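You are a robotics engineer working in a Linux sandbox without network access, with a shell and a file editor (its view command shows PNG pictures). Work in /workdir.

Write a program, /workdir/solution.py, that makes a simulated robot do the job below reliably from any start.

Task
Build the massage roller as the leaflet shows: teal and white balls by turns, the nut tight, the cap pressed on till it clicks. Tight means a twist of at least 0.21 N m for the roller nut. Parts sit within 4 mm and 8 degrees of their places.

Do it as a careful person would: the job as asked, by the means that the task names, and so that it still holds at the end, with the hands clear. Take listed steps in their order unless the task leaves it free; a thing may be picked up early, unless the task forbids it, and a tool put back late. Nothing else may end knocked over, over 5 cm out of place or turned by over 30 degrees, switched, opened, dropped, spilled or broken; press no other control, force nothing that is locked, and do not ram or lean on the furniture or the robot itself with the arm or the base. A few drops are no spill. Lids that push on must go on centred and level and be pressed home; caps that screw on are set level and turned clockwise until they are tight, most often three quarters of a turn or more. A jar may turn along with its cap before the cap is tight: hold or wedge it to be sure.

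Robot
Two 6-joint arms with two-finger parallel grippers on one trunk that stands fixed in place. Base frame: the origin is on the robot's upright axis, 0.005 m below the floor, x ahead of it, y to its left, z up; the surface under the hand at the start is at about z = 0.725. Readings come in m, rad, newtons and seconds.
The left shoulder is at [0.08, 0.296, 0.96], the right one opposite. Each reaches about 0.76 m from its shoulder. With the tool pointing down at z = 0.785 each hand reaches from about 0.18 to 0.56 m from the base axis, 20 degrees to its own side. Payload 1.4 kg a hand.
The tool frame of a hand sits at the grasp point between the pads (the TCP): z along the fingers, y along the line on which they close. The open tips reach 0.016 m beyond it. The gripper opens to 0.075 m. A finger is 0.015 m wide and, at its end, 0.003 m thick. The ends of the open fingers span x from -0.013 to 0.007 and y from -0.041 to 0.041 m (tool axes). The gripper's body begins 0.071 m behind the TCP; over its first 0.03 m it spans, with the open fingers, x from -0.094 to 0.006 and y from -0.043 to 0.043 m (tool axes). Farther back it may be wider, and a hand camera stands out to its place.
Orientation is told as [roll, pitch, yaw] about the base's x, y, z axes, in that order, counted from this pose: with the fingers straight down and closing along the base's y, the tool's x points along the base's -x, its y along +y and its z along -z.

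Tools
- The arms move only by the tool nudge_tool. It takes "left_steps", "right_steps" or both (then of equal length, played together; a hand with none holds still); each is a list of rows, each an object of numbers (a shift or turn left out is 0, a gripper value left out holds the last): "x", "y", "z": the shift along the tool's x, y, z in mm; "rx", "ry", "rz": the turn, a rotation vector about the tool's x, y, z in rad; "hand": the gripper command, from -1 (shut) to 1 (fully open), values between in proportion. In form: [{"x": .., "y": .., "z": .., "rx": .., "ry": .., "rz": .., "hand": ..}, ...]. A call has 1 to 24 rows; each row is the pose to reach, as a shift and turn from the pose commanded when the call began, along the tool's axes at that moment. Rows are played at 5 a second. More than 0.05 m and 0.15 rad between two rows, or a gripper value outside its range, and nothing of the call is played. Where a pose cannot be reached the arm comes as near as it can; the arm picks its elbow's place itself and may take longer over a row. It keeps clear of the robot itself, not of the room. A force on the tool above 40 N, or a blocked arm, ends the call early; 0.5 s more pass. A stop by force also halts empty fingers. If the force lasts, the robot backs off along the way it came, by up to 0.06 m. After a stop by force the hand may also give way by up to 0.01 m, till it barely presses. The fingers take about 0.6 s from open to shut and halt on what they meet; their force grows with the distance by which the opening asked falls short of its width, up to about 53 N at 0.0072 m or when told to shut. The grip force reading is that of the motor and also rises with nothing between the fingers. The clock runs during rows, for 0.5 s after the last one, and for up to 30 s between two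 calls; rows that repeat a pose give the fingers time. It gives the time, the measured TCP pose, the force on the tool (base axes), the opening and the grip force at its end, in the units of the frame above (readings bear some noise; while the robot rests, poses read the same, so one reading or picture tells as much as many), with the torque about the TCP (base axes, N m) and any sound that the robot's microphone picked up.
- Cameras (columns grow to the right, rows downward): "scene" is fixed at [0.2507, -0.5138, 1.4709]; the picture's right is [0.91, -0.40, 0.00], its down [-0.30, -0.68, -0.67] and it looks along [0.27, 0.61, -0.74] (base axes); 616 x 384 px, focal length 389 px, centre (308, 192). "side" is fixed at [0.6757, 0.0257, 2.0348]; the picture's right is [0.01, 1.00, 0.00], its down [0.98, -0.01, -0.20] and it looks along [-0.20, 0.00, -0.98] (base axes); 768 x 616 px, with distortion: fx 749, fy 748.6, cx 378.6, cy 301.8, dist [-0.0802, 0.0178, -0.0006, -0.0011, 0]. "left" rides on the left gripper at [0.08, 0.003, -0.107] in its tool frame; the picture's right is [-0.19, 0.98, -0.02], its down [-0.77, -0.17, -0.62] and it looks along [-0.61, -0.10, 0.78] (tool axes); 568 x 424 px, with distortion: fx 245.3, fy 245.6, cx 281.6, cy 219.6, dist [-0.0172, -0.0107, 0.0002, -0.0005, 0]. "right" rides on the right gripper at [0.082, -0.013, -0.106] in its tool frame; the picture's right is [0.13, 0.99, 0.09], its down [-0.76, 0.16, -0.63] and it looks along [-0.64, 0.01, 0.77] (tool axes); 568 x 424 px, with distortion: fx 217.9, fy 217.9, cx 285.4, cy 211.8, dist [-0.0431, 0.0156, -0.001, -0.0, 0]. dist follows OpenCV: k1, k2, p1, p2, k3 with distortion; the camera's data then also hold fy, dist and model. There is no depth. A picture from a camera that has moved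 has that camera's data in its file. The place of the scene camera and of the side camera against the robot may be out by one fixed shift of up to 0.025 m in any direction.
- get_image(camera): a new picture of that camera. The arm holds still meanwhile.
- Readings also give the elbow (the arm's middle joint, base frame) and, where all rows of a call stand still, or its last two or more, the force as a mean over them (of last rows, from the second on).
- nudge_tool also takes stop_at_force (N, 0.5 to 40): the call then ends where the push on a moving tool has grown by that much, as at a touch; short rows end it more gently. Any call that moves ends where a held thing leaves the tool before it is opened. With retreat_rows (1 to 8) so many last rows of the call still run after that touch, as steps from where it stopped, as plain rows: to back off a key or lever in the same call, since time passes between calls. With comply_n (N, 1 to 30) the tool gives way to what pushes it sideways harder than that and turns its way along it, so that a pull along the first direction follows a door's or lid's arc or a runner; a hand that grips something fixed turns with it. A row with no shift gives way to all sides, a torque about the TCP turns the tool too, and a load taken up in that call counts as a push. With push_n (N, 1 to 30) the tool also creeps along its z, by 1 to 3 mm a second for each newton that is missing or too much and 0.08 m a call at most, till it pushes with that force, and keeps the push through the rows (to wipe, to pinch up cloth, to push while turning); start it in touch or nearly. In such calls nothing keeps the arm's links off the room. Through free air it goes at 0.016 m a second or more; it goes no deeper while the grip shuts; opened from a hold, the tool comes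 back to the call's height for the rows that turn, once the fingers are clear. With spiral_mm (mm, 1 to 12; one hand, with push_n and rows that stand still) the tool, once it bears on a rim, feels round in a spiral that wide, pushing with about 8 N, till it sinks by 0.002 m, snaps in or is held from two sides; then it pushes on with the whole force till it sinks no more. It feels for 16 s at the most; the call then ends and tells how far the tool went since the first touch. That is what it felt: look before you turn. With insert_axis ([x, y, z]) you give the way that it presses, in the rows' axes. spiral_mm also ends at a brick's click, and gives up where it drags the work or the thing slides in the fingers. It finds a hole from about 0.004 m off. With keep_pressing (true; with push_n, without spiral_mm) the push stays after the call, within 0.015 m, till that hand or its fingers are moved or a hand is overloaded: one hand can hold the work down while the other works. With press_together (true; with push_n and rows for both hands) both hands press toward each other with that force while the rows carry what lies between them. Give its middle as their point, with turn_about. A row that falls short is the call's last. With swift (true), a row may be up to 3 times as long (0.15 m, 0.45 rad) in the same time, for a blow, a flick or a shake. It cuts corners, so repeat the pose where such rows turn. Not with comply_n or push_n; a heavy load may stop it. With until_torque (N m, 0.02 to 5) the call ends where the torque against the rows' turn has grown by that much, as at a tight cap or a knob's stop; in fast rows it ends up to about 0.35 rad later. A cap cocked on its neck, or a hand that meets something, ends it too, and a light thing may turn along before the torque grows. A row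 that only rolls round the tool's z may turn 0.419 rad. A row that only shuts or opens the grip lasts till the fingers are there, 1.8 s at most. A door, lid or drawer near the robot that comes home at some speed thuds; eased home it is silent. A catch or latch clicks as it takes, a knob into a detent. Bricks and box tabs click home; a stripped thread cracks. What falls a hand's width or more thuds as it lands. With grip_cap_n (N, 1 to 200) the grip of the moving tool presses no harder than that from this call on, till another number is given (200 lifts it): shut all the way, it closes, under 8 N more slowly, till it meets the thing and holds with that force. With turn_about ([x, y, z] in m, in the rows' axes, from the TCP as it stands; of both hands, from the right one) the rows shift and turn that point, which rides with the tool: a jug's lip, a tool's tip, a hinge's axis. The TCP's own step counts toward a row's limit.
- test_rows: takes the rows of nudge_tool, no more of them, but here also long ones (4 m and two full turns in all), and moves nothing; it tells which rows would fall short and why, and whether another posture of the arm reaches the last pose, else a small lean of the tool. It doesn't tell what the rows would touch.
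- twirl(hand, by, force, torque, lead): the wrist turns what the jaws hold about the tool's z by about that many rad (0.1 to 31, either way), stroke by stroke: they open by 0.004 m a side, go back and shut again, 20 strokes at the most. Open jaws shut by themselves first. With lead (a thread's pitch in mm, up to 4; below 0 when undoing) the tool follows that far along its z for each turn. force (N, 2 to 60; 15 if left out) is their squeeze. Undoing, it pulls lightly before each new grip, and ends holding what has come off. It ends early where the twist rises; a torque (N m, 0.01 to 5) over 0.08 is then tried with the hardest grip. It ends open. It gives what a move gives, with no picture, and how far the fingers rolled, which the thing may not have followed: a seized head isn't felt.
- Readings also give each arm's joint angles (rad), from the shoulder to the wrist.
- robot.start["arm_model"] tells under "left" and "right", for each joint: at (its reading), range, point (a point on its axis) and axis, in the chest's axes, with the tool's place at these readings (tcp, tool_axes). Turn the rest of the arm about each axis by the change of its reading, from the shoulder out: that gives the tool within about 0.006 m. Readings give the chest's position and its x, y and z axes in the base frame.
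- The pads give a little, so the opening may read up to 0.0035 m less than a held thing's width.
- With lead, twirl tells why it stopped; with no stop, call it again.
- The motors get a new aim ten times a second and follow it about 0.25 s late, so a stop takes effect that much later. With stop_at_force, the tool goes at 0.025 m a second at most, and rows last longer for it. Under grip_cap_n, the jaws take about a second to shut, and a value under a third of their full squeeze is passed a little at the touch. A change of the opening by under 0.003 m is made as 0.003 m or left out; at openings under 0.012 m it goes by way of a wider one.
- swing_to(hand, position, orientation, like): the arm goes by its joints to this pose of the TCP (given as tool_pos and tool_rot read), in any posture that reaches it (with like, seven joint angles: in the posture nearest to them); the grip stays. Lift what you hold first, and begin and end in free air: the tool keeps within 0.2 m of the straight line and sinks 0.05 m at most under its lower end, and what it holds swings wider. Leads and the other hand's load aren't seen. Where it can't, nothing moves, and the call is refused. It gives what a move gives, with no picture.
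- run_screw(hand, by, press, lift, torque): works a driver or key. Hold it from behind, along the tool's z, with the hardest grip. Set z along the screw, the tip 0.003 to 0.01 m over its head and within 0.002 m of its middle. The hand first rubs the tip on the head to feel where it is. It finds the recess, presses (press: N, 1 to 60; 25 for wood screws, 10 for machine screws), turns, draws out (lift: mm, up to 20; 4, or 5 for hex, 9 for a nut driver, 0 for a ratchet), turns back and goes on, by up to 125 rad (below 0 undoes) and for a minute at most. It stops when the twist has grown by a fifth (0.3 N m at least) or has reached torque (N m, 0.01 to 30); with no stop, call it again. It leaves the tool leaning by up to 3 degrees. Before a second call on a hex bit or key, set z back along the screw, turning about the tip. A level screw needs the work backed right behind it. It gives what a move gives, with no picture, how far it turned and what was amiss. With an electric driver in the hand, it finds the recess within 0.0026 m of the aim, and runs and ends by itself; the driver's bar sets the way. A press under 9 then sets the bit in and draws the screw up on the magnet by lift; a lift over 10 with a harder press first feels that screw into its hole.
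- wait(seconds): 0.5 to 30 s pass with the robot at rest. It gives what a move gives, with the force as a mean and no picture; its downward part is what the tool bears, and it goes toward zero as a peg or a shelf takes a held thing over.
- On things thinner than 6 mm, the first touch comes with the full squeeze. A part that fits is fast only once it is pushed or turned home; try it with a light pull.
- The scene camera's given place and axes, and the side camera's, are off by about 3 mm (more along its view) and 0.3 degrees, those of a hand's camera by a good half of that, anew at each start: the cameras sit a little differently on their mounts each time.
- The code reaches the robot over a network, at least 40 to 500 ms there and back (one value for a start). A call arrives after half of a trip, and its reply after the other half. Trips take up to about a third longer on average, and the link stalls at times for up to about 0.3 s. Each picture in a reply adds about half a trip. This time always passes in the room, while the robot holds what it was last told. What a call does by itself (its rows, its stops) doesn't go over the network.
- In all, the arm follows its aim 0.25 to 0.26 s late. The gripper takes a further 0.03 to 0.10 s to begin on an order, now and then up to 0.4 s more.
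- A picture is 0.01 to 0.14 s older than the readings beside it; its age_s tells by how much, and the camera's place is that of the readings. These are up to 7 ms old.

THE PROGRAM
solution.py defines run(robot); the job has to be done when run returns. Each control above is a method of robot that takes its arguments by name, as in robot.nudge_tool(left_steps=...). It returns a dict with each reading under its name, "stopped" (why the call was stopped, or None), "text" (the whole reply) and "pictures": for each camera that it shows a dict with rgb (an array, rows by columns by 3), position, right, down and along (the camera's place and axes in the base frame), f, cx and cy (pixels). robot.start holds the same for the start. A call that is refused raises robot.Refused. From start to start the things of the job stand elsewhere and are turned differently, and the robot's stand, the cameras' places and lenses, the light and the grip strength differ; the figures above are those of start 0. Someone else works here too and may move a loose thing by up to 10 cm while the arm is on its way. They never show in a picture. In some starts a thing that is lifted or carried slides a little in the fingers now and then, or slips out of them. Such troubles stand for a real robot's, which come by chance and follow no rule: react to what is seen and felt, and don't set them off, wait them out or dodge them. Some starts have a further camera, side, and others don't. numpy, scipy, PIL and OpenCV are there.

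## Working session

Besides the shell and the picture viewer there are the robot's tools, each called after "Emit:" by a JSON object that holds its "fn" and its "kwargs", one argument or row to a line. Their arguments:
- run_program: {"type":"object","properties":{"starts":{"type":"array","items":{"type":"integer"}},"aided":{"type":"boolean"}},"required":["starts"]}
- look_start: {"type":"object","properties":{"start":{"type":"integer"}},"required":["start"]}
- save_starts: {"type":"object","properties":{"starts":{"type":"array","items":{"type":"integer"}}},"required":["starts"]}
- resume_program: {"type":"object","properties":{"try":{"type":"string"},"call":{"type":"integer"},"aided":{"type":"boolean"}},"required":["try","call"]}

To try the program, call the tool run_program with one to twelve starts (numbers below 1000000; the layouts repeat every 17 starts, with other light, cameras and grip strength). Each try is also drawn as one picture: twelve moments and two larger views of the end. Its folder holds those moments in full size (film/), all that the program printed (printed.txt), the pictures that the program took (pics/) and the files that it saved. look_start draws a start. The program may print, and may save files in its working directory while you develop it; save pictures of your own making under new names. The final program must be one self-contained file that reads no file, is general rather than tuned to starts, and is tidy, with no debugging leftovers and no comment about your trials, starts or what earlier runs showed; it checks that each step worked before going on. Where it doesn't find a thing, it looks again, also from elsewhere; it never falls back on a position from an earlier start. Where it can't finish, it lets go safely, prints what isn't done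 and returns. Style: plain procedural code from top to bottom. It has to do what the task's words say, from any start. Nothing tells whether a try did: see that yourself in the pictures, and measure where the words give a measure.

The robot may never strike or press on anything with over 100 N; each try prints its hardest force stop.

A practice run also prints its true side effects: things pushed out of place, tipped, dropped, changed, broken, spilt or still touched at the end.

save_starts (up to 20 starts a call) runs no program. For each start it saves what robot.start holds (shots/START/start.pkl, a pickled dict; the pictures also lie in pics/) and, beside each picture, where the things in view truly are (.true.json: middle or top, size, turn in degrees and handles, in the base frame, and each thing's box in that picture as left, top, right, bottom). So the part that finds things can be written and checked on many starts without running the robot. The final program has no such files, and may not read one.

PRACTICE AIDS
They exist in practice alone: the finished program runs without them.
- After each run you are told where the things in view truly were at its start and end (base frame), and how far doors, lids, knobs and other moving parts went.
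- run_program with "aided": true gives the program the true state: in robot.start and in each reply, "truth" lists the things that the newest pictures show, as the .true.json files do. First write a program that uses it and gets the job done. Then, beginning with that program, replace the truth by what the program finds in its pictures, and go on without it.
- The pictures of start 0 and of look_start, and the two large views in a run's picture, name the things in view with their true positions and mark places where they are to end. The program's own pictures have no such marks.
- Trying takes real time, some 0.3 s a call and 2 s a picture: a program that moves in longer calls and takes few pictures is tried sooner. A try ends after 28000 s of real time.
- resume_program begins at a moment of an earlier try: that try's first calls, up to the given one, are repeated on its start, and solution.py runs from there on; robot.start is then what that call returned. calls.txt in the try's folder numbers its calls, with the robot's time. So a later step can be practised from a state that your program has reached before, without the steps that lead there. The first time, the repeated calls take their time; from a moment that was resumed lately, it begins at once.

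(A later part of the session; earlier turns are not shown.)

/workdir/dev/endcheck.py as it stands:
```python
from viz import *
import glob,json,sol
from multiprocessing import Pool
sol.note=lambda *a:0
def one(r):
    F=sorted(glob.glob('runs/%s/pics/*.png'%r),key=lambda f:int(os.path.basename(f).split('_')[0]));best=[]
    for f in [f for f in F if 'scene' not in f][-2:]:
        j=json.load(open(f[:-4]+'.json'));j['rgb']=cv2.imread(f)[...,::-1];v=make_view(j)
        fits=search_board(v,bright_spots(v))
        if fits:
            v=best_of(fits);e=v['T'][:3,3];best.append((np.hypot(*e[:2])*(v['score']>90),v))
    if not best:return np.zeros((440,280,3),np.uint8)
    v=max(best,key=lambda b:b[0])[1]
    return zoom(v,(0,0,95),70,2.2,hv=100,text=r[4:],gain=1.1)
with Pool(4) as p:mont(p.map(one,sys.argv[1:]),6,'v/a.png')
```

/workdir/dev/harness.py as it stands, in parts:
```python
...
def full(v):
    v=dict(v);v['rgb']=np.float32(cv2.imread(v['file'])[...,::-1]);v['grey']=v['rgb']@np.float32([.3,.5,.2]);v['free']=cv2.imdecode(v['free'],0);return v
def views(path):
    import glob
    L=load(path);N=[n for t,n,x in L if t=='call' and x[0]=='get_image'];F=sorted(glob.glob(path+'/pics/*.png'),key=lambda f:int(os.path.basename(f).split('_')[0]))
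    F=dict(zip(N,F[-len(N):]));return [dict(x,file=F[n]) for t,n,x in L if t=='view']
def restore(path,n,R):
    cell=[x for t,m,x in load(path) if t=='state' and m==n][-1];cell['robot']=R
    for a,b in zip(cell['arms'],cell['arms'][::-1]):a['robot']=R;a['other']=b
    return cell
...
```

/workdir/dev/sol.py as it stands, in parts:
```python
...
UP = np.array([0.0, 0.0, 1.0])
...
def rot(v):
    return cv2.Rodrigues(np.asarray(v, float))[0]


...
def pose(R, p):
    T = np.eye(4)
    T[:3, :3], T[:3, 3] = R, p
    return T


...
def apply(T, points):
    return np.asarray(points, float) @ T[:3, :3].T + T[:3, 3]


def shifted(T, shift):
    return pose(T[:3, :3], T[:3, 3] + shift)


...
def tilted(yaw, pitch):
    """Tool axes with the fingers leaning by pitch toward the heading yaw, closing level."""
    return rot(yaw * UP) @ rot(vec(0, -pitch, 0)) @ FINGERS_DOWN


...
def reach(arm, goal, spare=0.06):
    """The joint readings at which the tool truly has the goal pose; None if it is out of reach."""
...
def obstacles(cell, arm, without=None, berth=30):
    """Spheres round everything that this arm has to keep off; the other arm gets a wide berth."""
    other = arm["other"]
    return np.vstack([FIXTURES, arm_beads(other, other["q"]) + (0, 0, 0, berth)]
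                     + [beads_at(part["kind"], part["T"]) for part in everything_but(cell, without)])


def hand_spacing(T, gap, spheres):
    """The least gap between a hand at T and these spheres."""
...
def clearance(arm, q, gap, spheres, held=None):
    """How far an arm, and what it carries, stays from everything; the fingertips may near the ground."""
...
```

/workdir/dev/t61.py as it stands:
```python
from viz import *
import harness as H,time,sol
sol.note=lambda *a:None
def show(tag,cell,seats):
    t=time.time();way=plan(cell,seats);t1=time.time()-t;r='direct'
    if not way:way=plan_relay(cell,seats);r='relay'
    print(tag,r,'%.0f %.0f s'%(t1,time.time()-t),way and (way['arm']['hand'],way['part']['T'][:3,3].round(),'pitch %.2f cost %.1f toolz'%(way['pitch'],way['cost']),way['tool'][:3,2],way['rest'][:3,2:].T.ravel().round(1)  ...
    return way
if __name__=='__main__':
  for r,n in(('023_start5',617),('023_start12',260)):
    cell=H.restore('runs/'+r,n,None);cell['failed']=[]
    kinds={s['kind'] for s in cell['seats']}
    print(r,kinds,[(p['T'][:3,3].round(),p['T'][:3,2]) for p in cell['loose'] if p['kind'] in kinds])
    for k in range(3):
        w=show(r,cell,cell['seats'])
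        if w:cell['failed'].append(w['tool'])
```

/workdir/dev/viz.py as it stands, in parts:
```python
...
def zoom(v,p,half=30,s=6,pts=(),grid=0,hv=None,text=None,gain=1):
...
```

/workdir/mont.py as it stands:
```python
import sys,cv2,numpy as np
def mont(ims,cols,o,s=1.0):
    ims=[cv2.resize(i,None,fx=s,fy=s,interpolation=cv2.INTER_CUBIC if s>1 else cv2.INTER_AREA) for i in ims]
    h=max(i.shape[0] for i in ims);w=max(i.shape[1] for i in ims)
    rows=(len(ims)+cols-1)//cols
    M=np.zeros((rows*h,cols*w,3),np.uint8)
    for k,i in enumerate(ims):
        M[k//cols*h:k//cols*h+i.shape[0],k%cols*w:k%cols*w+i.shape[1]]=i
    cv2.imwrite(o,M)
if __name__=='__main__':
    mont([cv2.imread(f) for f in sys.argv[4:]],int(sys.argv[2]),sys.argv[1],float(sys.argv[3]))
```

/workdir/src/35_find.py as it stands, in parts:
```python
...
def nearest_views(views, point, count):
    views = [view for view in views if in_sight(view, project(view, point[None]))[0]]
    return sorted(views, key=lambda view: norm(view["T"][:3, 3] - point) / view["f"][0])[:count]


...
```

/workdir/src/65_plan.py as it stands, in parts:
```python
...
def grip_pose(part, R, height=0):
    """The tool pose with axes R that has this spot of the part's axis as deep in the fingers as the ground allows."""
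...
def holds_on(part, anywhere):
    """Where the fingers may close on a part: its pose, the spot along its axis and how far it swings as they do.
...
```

```bash
cd /workdir && cat runs/029_start110/solution.py; tail -12 runs/029_start110/dev.txt | cut -c1-200; ls runs | grep -v start | head; ls -d runs/026* runs/027* runs/029*
```

```text
import sys,os;sys.path.insert(0,'/workdir/dev')
import harness,sol
def run(robot):
    R=harness.attach(sol,robot,112);cell=harness.restore('/workdir/runs/028_start110',112,R)
    sol.GRIPS['rod']=(28,8,1.05)
    for k in range(2):
        way=sol.plan(cell,cell['seats']);sol.note('PLAN',way['arm']['hand'],way['pitch'],way['part']['T'][:3,3])
        ok=sol.fit_part(cell,way);print(ok)
        if not ok:break
        cell['seats']=[s for s in cell['seats'] if s is not way['seat']];sol.park(cell)
[112 0] PLAN right 0.9 [ 78.98 134.42  53.35]
[112 0]   travel right 13.6 0.14
[115 228] pick 50 0.727454483892914 [0.02 0.1  0.01] 114 True
[117 231] pick 28 0.6539966162718881 [-0.01 -1.04 -0.17] 116 True
[117 231]   trim [-0.49 -0.34] [  2.62  22.41  18.42 -23.64  -8.4    1.1 ]
[118 234]   trim [-0.46  1.38] [  1.9   23.09  15.6  -23.61  -2.21   2.2 ]
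[119 234] pick 0 0.6211394812603652 [-0.19 -0.33 -0.11] 112 True
[120 235] gap 6.8 [-1.1   1.84  0.33]
[121 238] REPLY nudge_tool stopped in row 7 (right hand): the held thing left the tool; the commanded pose is now the measured one
runs/029_start110ls: cannot access 'runs/026*': No such file or directory
ls: cannot access 'runs/027*': No such file or directory
```

```bash
cd /workdir && cat dev/t77.py; cat > dev/t85.py <<'E'
from viz import *
import harness as H,sol,collections
sol.note=lambda *a:0
ims=[]
for r,n in (('031_start4',343),('031_start110',317),('031_start110',346),('031_start5',485)):
    p='runs/'+r;cell=H.restore(p,n,None)
    part=[q for q in cell['loose'] if q['kind']=='rod'][0];print(r,n,apply(part['T'],[-53*UP,53*UP]).round())
    V=[H.full(v) for v in H.views(p) if n-29<v['n']<=n];c=part['T'][:3,3]
    ims+=[zoom(v,c,90,2.4,[apply(part['T'],np.linspace(-53*UP,53*UP,7))],text=(r,v['n']),gain=1.1,hv=60) for v in nearest_views(V,c,3)+V[-1:]]
    for arm in cell['arms']:
        why=collections.Counter();sp=obstacles(cell,arm,part)
        for (T,h,sw),pitch,yaw in itertools.product(holds_on(part,True),np.arange(-3,3.2,.15),(0,np.pi)):
            axes,spot=rot(sw*UP)@T[:3,:3],apply(T,h*UP);R=axes@tilted(yaw,pitch)
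            if R[2,2]>-.15:continue
            tool=grip_pose(dict(part,T=T),R,h)
            if reach(arm,pose(R,spot-10*R[:,2]),0) is None:why['reach']+=1;continue
            if tool is None:why['ground']+=1;continue
            q=reach(arm,tool,.025)
            if q is None or reach(arm,shifted(tool,50*UP),.025) is None:why['reach2']+=1;continue
            gap=23+35*sw**2
            if min(hand_spacing(tool,g,sp) for g in(8,gap))<.5:why['spheres']+=1;continue
            if clearance(arm,q,gap,sp)<.5:why['bulk']+=1;continue
            why['ok']+=1
        print('  ',arm['hand'],apply(arm['base'],arm['shoulder']).round(),dict(why))
mont(ims,4,'v/a.png')
E
python dev/t85.py
```

```text
from t61 import *
# coverage of fallen rods
for r in sys.argv[2:]:
    L=H.load('runs/'+r);S=[n for t,n,x in L if t=='state'];rng=np.random.default_rng(1);res=[];bad=[];t0=time.time()
    for k in range(int(sys.argv[1])):
        cell=H.restore('runs/'+r,S[k%3],None);cell['failed']=[]
        rods=[p for p in cell['loose'] if p['kind']=='rod'];rod=rods[rng.integers(len(rods))]
        cell['loose']=[p for p in cell['loose'] if p['kind']!='rod']
        while 1:
            a=rng.uniform(0,6.28);R=leaning(a+rng.normal(0,.3),np.pi/2);p=rod['T'][:3,3]*(1,1,0)+rot(a*UP)@(rng.normal(55,12),rng.normal(0,15),0)
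            part={'kind':'rod','T':shifted(resting_pose('rod',R),p+ground_level(p)*UP)}
            if p[0]>145:
                d=R[:,2]*-np.sign(R[0,2])
                if (p+50*d)[0]<145:part['T']=shifted(resting_pose('rod',leaning(np.arctan2(d[1],d[0]),np.pi/2-8/(53+(p[0]-145)/-d[0]))),p-8*UP)
            if p[0]<185 and spacing(beads_at('rod',part['T']),obstacles(cell,cell['arms'][0]))>0:break
        cell['loose'].append(part)
        W=[w for arm in cell['arms'] for w in ways_to_take(cell,arm,part,np.arange(-3,3.2,.15),True)]
        good=[w for w in W if w['cost']<20]
        res.append([any(f(w) for w in X) for X in(W,good) for f in(lambda w:abs(w['swing'])<.01 and w['height']>40,lambda w:abs(w['swing'])<.01,lambda w:abs(w['swing'])<.5,lambda w:w['height']>40,lambda w:1)])
        if not W:bad.append((*p[:2].round().astype(int).tolist(),int(np.degrees(np.arctan(R[1,2]/R[0,2])))))
    print(r,np.mean(res,0),bad,'%.0f s'%(time.time()-t0),flush=True)
031_start4 343 [[175.  61.  -1.]
 [176. 167.   0.]]
   left [-540.  350.  235.] {'reach': 2036, 'reach2': 3, 'spheres': 12, 'bulk': 1}
   right [-490. -238.  229.] {'reach': 2038, 'spheres': 7, 'reach2': 2, 'bulk': 5}
031_start110 317 [[153.  47.  -4.]
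 [153. 153.  -3.]]
   left [-530.  -63.  224.] {'reach': 2042, 'ground': 10}
   right [-106. -466.  237.] {'reach': 1847, 'ground': 205}
031_start110 346 [[197. 170.   1.]
 [ 92. 160.   7.]]
   left [-530.  -63.  224.] {'reach': 1983, 'spheres': 67, 'reach2': 2}
   right [-106. -466.  237.] {'reach': 1990, 'spheres': 52, 'reach2': 4, 'bulk': 5, 'ground': 1}
031_start5 485 [[196. 145.  -4.]
 [126.  68.  16.]]
   left [-378.  381.  235.] {'reach': 1918, 'ok': 7, 'bulk': 43, 'spheres': 72, 'reach2': 12}
   right [-393. -219.  239.] {'reach': 1844, 'ok': 13, 'bulk': 111, 'spheres': 77, 'reach2': 7}
```

View /workdir/v/a.png

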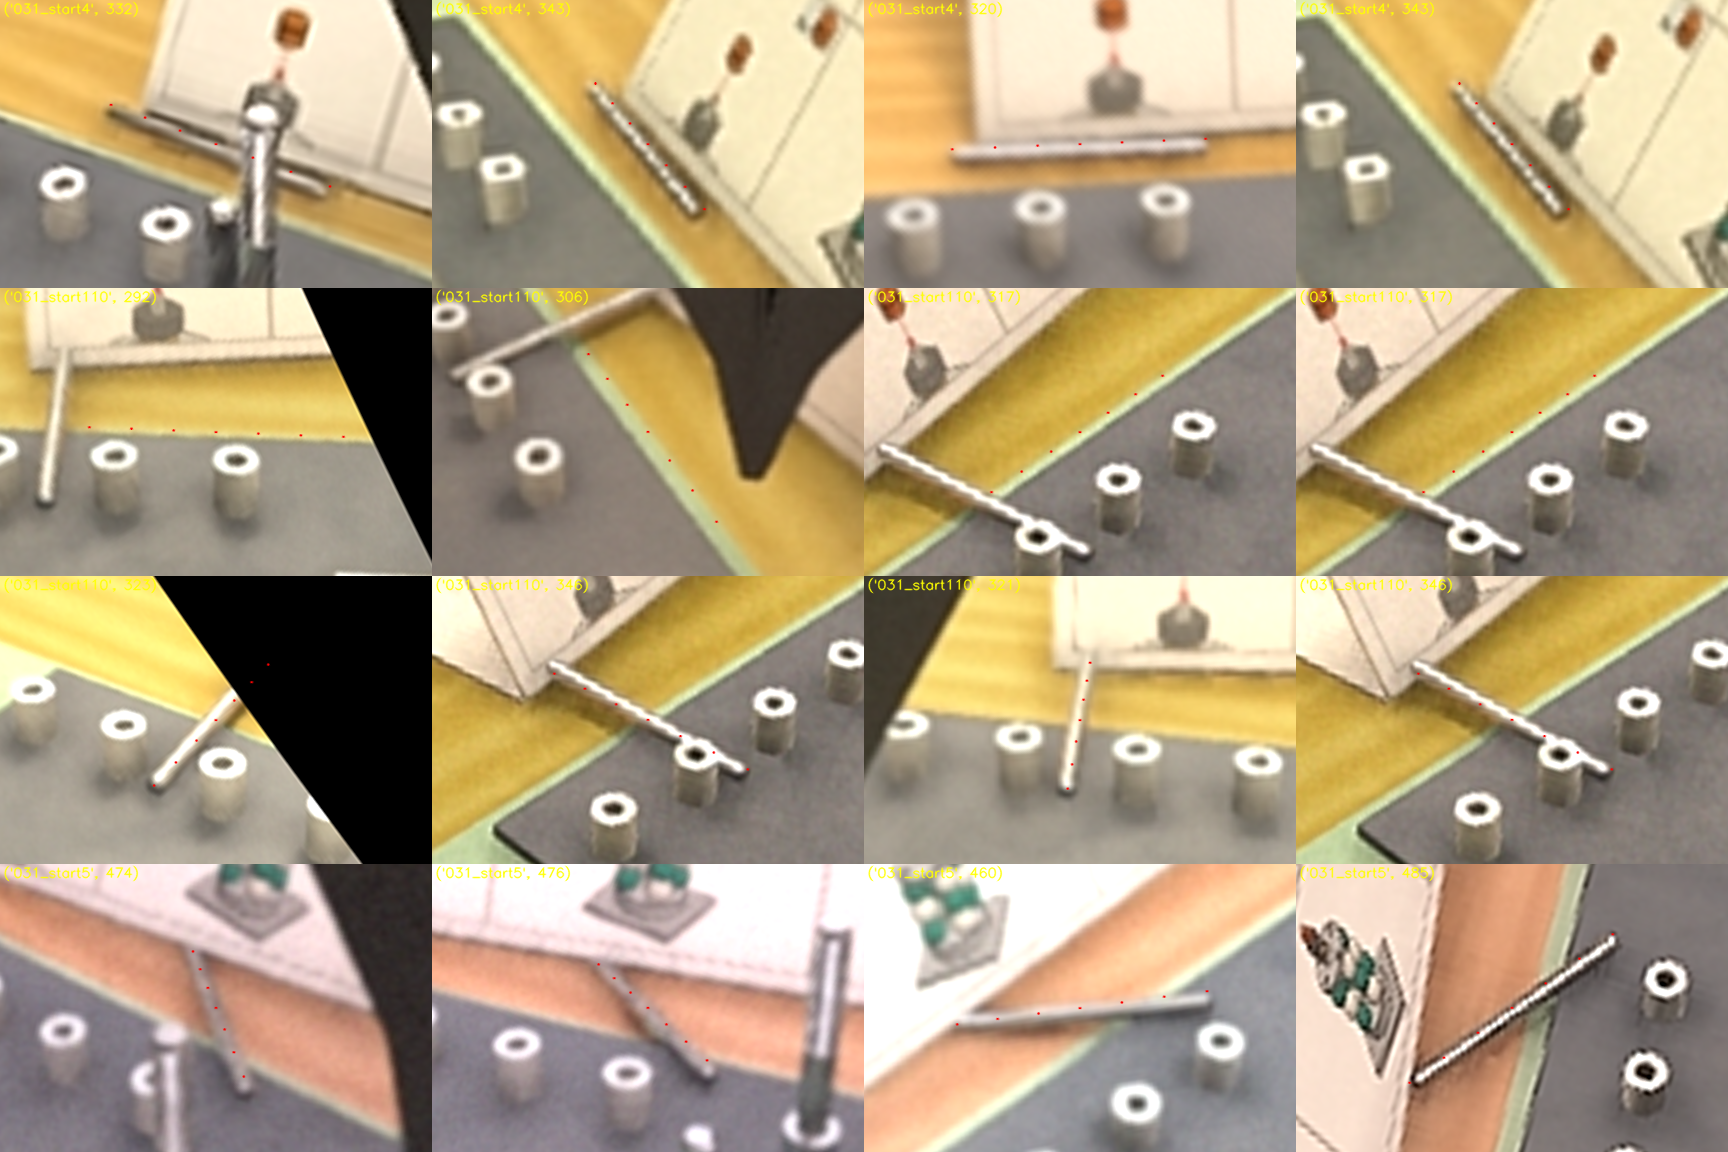

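```bash
cd /workdir && cmp solution.py old/final_033.py && python dev/endcheck.py $(seq -f 033_start%g 212 223) && ls -la v/a.png && ls && ls dev src
```

```text
-rw-r--r-- 1 agent agent 1900586 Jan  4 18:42 v/a.png
build.sh
crop.py
dev
mont.py
old
pics
runs
shots
solution.py
src
start0
v
dev:
B.pkl
F.pkl
P_010_start3.pkl
P_010_start5.pkl
S_012_start6.pkl
S_012_start8.pkl
S_022_start1.pkl
S_022_start2.pkl
S_022_start4.pkl
V4.pkl
VS.pkl
__pycache__
an1.py
an2.py
an3.py
ba.py
brief.sh
calls.py
ed.py
endcheck.py
final.py
full_harness.py
harness.py
init.py
kin.py
rect.py
rob.py
show.sh
sol.py
stress_harness.py
stress_rods.py
t1.py
t10.py
t11.py
t12.py
t13.py
t14.py
t15.py
t16.py
t17.py
t18.py
t19.py
t2.py
t20.py
t21.py
t22.py
t23.py
t24.py
t25.py
t26.py
t27.py
t28.py
t29.py
t3.py
t30.py
t31.py
t32.py
t33.py
t34.py
t35.py
t36.py
t37.py
t4.py
t5.py
t6.py
t60.py
t61.py
t62.py
t63.py
t64.py
t65.py
t66.py
t67.py
t68.py
t69.py
t7.py
t70.py
t71.py
t72.py
t73.py
t74.py
t75.py
t76.py
t77.py
t78.py
t79.py
t8.py
t80.py
t81.py
t82.py
t83.py
t84.py
t85.py
t9.py
trk.py
viz.py
z.py
z2.py
z3.py

src:
00_head.py
10_geom.py
20_kin.py
30_pictures.py
33_shapes.py
35_find.py
40_arms.py
45_look.py
47_space.py
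50_motion.py
60_survey.py
65_plan.py
70_skills.py
```

View /workdir/v/a.png

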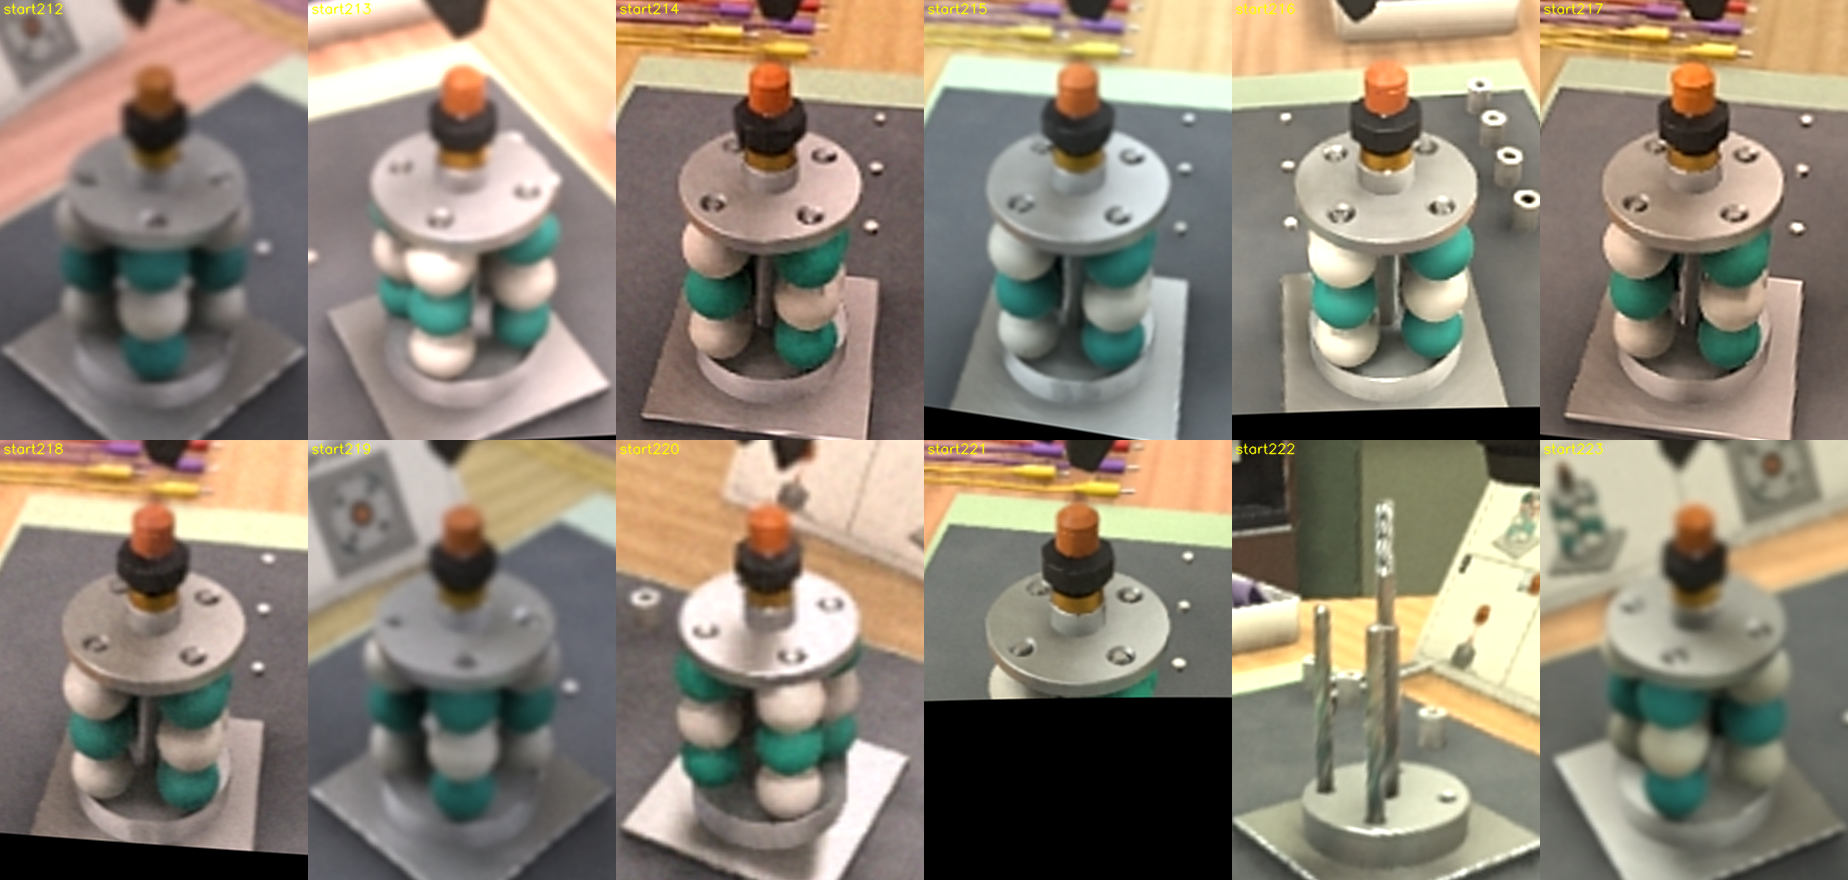

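```bash
cd /workdir && wc -l src/*.py && cat src/00_head.py src/10_geom.py src/20_kin.py
```

```text
   69 src/00_head.py
   81 src/10_geom.py
   88 src/20_kin.py
  199 src/30_pictures.py
  143 src/33_shapes.py
  299 src/35_find.py
   94 src/40_arms.py
   75 src/45_look.py
   69 src/47_space.py
  214 src/50_motion.py
   64 src/60_survey.py
  208 src/65_plan.py
  432 src/70_skills.py
 2035 total
"""Builds the massage roller: four rods, three layers of balls, top disc, washer, nut and cap.

Lengths are in mm and angles in rad. Places are told in the frame of the kit's board: the origin
lies on the board's top under the centre post, x points away from the robot, y to its left, z up.
The cameras are located against the board in every picture; that also calibrates the arms, whose
own readings are some degrees out. One hand fits a part while the other watches from the side.
"""
import itertools

import cv2
import numpy as np
from scipy.spatial import ConvexHull
from scipy.spatial.distance import cdist
from scipy.spatial.transform import Rotation

# ---------------------------------------------------------------- the kit's dimensions

UP = np.array([0.0, 0.0, 1.0])
BOARD_LEVEL = 733.0                 # rough height in the base frame; the cameras find the true one
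BOARD = (-165.0, 145.0, 250.0)      # near edge, far edge, half width
MAT = (-235.0, 155.0, 310.0)
MAT_Z, TABLE_Z = -6.8, -8.0
LETTERING_X = -157.0                # the line of print on the board
PEGS = np.array([(x, y, 5.8) for y in (-225, -165, -105, 105, 165, 225) for x in (-110, -48, 14.7)
                 if y < 0 or x < 0])
SOCKETS = np.array([(100.0, y, 23.2) for y in (90, 135, 180, 225)])
FOOT_HALF, FOOT_TOP = 54.2, 10.1    # the square foot of the roller's base
FOOT_BEVEL = 1.8                    # bright, unlike the sides below it, which mirror the board
DRUM_RADIUS, DRUM_TOP = 39.3, 28.2  # the round part with the rods' holes
SHOULDER_Z, POST_TOP = 110.4, 166.3
HOLES = 20.7 * np.array([(1, -1, 0), (1, 1, 0), (-1, -1, 0), (-1, 1, 0)])

# Each shape is made of solids round its z axis (radius, from z, to z) and has further rims (x, y, z, radius).
# A cone is told as steps, which hide what lies behind them but show no edges.
BALL = {"solids": [(14.9, -13.9, 13.4)], "rims": [(0, 0, -13.9, 4.5), (0, 0, 13.4, 4.5)], "sphere": True}
SHAPES = {
    "base": {"solids": [(DRUM_RADIUS, FOOT_TOP, DRUM_TOP), (6.1, DRUM_TOP, SHOULDER_Z), (3.8, SHOULDER_Z, POST_TOP)],
             "rims": [(x, y, DRUM_TOP, 4.4) for x, y, _ in HOLES], "foot": True},
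    "rod": {"solids": [(3.9, -53.0, 53.0)], "rims": []},
    "teal ball": BALL,
    "white ball": BALL,
    "disc": {"solids": [(39.3, -14.5, -6.2), (11.8, -6.2, 6.2)],
             "rims": [(x, y, -6.2, 5.6) for x, y, _ in HOLES] + [(0, 0, 6.2, 4.7)]},
    "washer": {"solids": [(10.6, -3.9, 3.9)], "rims": [(0, 0, -3.9, 4.4), (0, 0, 3.9, 4.4)]},
    "nut": {"solids": [(9.0, -10.7, -4.5), (14.7, -4.5, 4.5)], "rims": [(0, 0, -10.7, 4.1), (0, 0, 4.5, 4.1)]},
    "cap": {"solids": [(8.3, -8.0, 5.1)], "rims": [(0, 0, -8.0, 4.2), (0, 0, 8.3, 4.9)],
            "cone": [(7.4, 5.1, 6.0), (6.1, 5.1, 7.2), (4.9, 5.1, 8.3)]},
}
# How many there are of each part, and its colour against the board's, with the leeway:
# the logarithms of its brightness, of red over green and of green over blue.
KIT = {
    "disc": (1, (0.6, 0, 0), (0.7, 0.25, 0.25)),
    "teal ball": (6, (0, -1.0, 0.1), (0.7, 0.6, 0.35)),
    "white ball": (6, (0.8, 0, 0.05), (0.55, 0.25, 0.25)),
    "cap": (1, (0, 0.68, 0.85), (0.9, 0.36, 0.7)),
    "washer": (1, (0.2, 0.2, 0.7), (0.9, 0.18, 0.45)),
    "nut": (1, (-0.75, 0, 0), (1.05, 0.25, 0.25)),
    "rod": (4, (0, 0.05, 0.1), (0.9, 0.3, 0.4)),
}
WEIGHTS = {"rod": 0.5, "disc": 1.2}     # N; the other parts are light

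# The leaflet's steps. A seat tells the kind of part, its place on the base and the height at which it enters.
STEPS = {"the rods": [{"kind": "rod", "place": hole + 66 * UP, "mouth": DRUM_TOP} for hole in HOLES]}
STEPS.update({f"layer {layer} of the balls": [
    {"kind": "teal ball" if (x * y < 0) == (layer != 2) else "white ball",
     "place": np.array([x, y, 14.8 + 27.3 * layer]), "mouth": 119.0} for x, y, _ in HOLES] for layer in (1, 2, 3)})
STEPS.update({"the " + kind: [{"kind": kind, "place": height * UP, "mouth": POST_TOP}]
              for kind, height in (("disc", 125.0), ("washer", 135.0), ("nut", 156.8), ("cap", 165.3))})
NUT_DOWN, THREAD_PITCH = 149.7, 1.25    # the nut's height once it is screwed down


# ---------------------------------------------------------------- geometry

FINGERS_DOWN = np.diag([-1.0, 1.0, -1.0])


def vec(*values):
    return np.array(values, float)


def norm(v):
    return np.linalg.norm(v, axis=-1)


def unit(v):
    v = np.asarray(v, float)
    return v / np.maximum(np.linalg.norm(v, axis=-1, keepdims=True), 1e-12)


def rot(v):
    return cv2.Rodrigues(np.asarray(v, float))[0]


def rotvec(R):
    return Rotation.from_matrix(R).as_rotvec()


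def pose(R, p):
    T = np.eye(4)
    T[:3, :3], T[:3, 3] = R, p
    return T


def inverse(T):
    return pose(T[:3, :3].T, -T[:3, :3].T @ T[:3, 3])


def apply(T, points):
    return np.asarray(points, float) @ T[:3, :3].T + T[:3, 3]


def shifted(T, shift):
    return pose(T[:3, :3], T[:3, 3] + shift)


def changed(T, change):
    """The pose after a shift and a turn about its own origin (six numbers, outer axes)."""
    return pose(rot(change[3:]) @ T[:3, :3], T[:3, 3] + change[:3])


def difference(A, B):
    """The change that takes pose A to pose B."""
    return np.r_[B[:3, 3] - A[:3, 3], rotvec(B[:3, :3] @ A[:3, :3].T)]


def from_axes(axes, metres):
    u, _, v = np.linalg.svd(np.array(axes, float).T)
    return pose(u @ v, 1000 * np.array(metres, float))


def wrap(angle, period=2 * np.pi):
    return (angle + period / 2) % period - period / 2


def across(axis):
    """Two unit vectors square to the axis and to each other."""
    a = unit(np.cross(vec(0, 1, 0) if abs(axis[1]) < 0.9 else vec(1, 0, 0), axis))
    return a, np.cross(axis, a)


def circle(centre, axis, radius, count):
    a, b = across(axis)
    t = np.arange(count)[:, None] * 2 * np.pi / count
    return centre + radius * (np.cos(t) * a + np.sin(t) * b)


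def slopes(function, x, steps):
    """A function's value and its Jacobian by finite differences."""
    value = function(x)
    return value, np.array([(function(x + d) - value) / d.sum() for d in np.diag(steps)]).T


# ---------------------------------------------------------------- the arms' build

JOINTS = [0, 1, 3, 4, 5, 6]                        # the seven readings include one dummy
RAISED = vec(0, 0, 0, 0, np.pi / 2, 0)             # the readings of an arm that points straight up
# From the shoulder of such an arm: a point on each joint's axis, and last the TCP.
ARM_POINTS = vec((0, 0, 0), (20, 0, 0), (20, 0, 264), (-40, 0, 509), (-40, 0, 583), (-40, 0, 618), (4, 0, 749.3))
LINK_MASS = vec(1.3, 0.9, 0.45, 0.4, 0.6)          # kg, rough: only shapes the sag model
STIFFNESS = vec(80, 80, 80, 10, 10, 10) * 1000     # N mm per rad
FRICTION = vec((5.5, 1.5, 5, 9, 12, 9), (0, 2.4, 2.3, 8.7, 0, 0)) / 1000    # lag in rad: fixed, and per N m borne


def read_pose(reply, hand):
    R = Rotation.from_euler("xyz", reply[hand + "_tool_rot"]).as_matrix() @ FINGERS_DOWN
    return pose(R, 1000 * np.array(reply[hand + "_tool_pos"]))


def tilted(yaw, pitch):
    """Tool axes with the fingers leaning by pitch toward the heading yaw, closing level."""
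    return rot(yaw * UP) @ rot(vec(0, -pitch, 0)) @ FINGERS_DOWN


def chain(arm, q):
    """Tool pose, joint axes and joint points at these joint angles (base frame)."""
    R, axes, points = np.eye(3), [], [arm["shoulder"]]
    for axis, link, angle in zip(arm["axes"], np.diff(ARM_POINTS, axis=0), q - RAISED):
        axes.append(R @ axis)
        R = R @ rot(axis * angle)
        points.append(points[-1] + R @ link)
    return pose(R, points[-1]), np.array(axes), np.array(points[:-1])


def forward(arm, q):
    return chain(arm, q)[0]


def jacobian(axes, points, spot):
    """How each joint shifts a spot that rides with the tool, and how it turns the tool."""
    return np.vstack([np.cross(axes, spot - points).T, axes.T])


def joints_for(arm, goal, spare):
    """The joint angles, elbow up and not stretched, for a tool pose in the base frame, or None."""
    links = np.diff(ARM_POINTS, axis=0)
    offset, upper, fore, short = norm(links[:4])
    wrist = apply(goal, ARM_POINTS[4] - ARM_POINTS[6]) - arm["shoulder"]
    heading = np.arctan2(wrist[1], wrist[0])
    R = rot(-heading * UP) @ goal[:3, :3]
    lean, bend, roll = np.arctan2(R[0, 2], R[2, 2]) % (2 * np.pi), -np.arcsin(R[1, 2]), np.arctan2(R[1, 0], R[1, 1])
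    out, high = np.hypot(*wrist[:2]) - offset - short * np.sin(lean), wrist[2] - short * np.cos(lean)
    cosine = (out ** 2 + high ** 2 - upper ** 2 - fore ** 2) / (2 * upper * fore)
    if abs(cosine) > 0.985 - spare:
        return None
    elbow = np.arccos(cosine)
    lift = np.arctan2(out, high) - np.arctan2(fore * np.sin(elbow), upper + fore * cosine)
    elbow -= np.arctan2(links[2, 0], links[2, 2])
    return RAISED + vec(heading, lift, elbow, lean - lift - elbow, bend, roll) * arm["axes"].sum(1)


def weight_torques(arm, q):
    """The torque of the arm's own weight about each joint, N m."""
    T, axes, points = chain(arm, q)
    centres = np.vstack([(points[1:-1] + points[2:]) / 2, apply(T, vec(-40, 0, -95))])
    borne = np.triu(np.tile(LINK_MASS, (6, 1)), -1)
    levers = borne @ centres - borne.sum(1)[:, None] * points
    return 0.00981 * (levers[:, 0] * axes[:, 1] - levers[:, 1] * axes[:, 0])


def block(*sections):
    """The corners and face planes of a convex body given by sections (z, x from, x to, y from, y to)."""
    corners = vec(*[(x, y, s[0]) for s in sections for x in s[1:3] for y in s[3:]])
    return corners, np.unique(ConvexHull(corners).equations.round(6), axis=0)


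# The hand in tool axes; the finger is the one at +y, with the gripper shut.
FINGER = [block((15.5, -3, 7, 0, 3), (-14, -25, 8, 0, 7.5)),
          block((-14, -25, 8, 0, 7.5), (-55, -55, 9, 0, 23), (-73, -68, 9, 0, 23))]
FINGERTIPS = vec(6, 0, 15.5)
PALM = [block((-64, -10, 9, -37, 37), (-75, -10, 9, -37, 37)),
        block((-71, -95, 7, -44, 44), (-101, -95, 7, -44, 44)),
        block((-101, -78, -10, -34, 34), (-150, -78, -10, -34, 34))]


def hand_corners(gap):
    """The corners of each convex piece of a hand with this opening."""
    fingers = [(corners + (0, gap / 2, 0)) * (1, side, 1) for corners, _ in FINGER for side in (1, -1)]
    return fingers + [corners for corners, _ in PALM]
```

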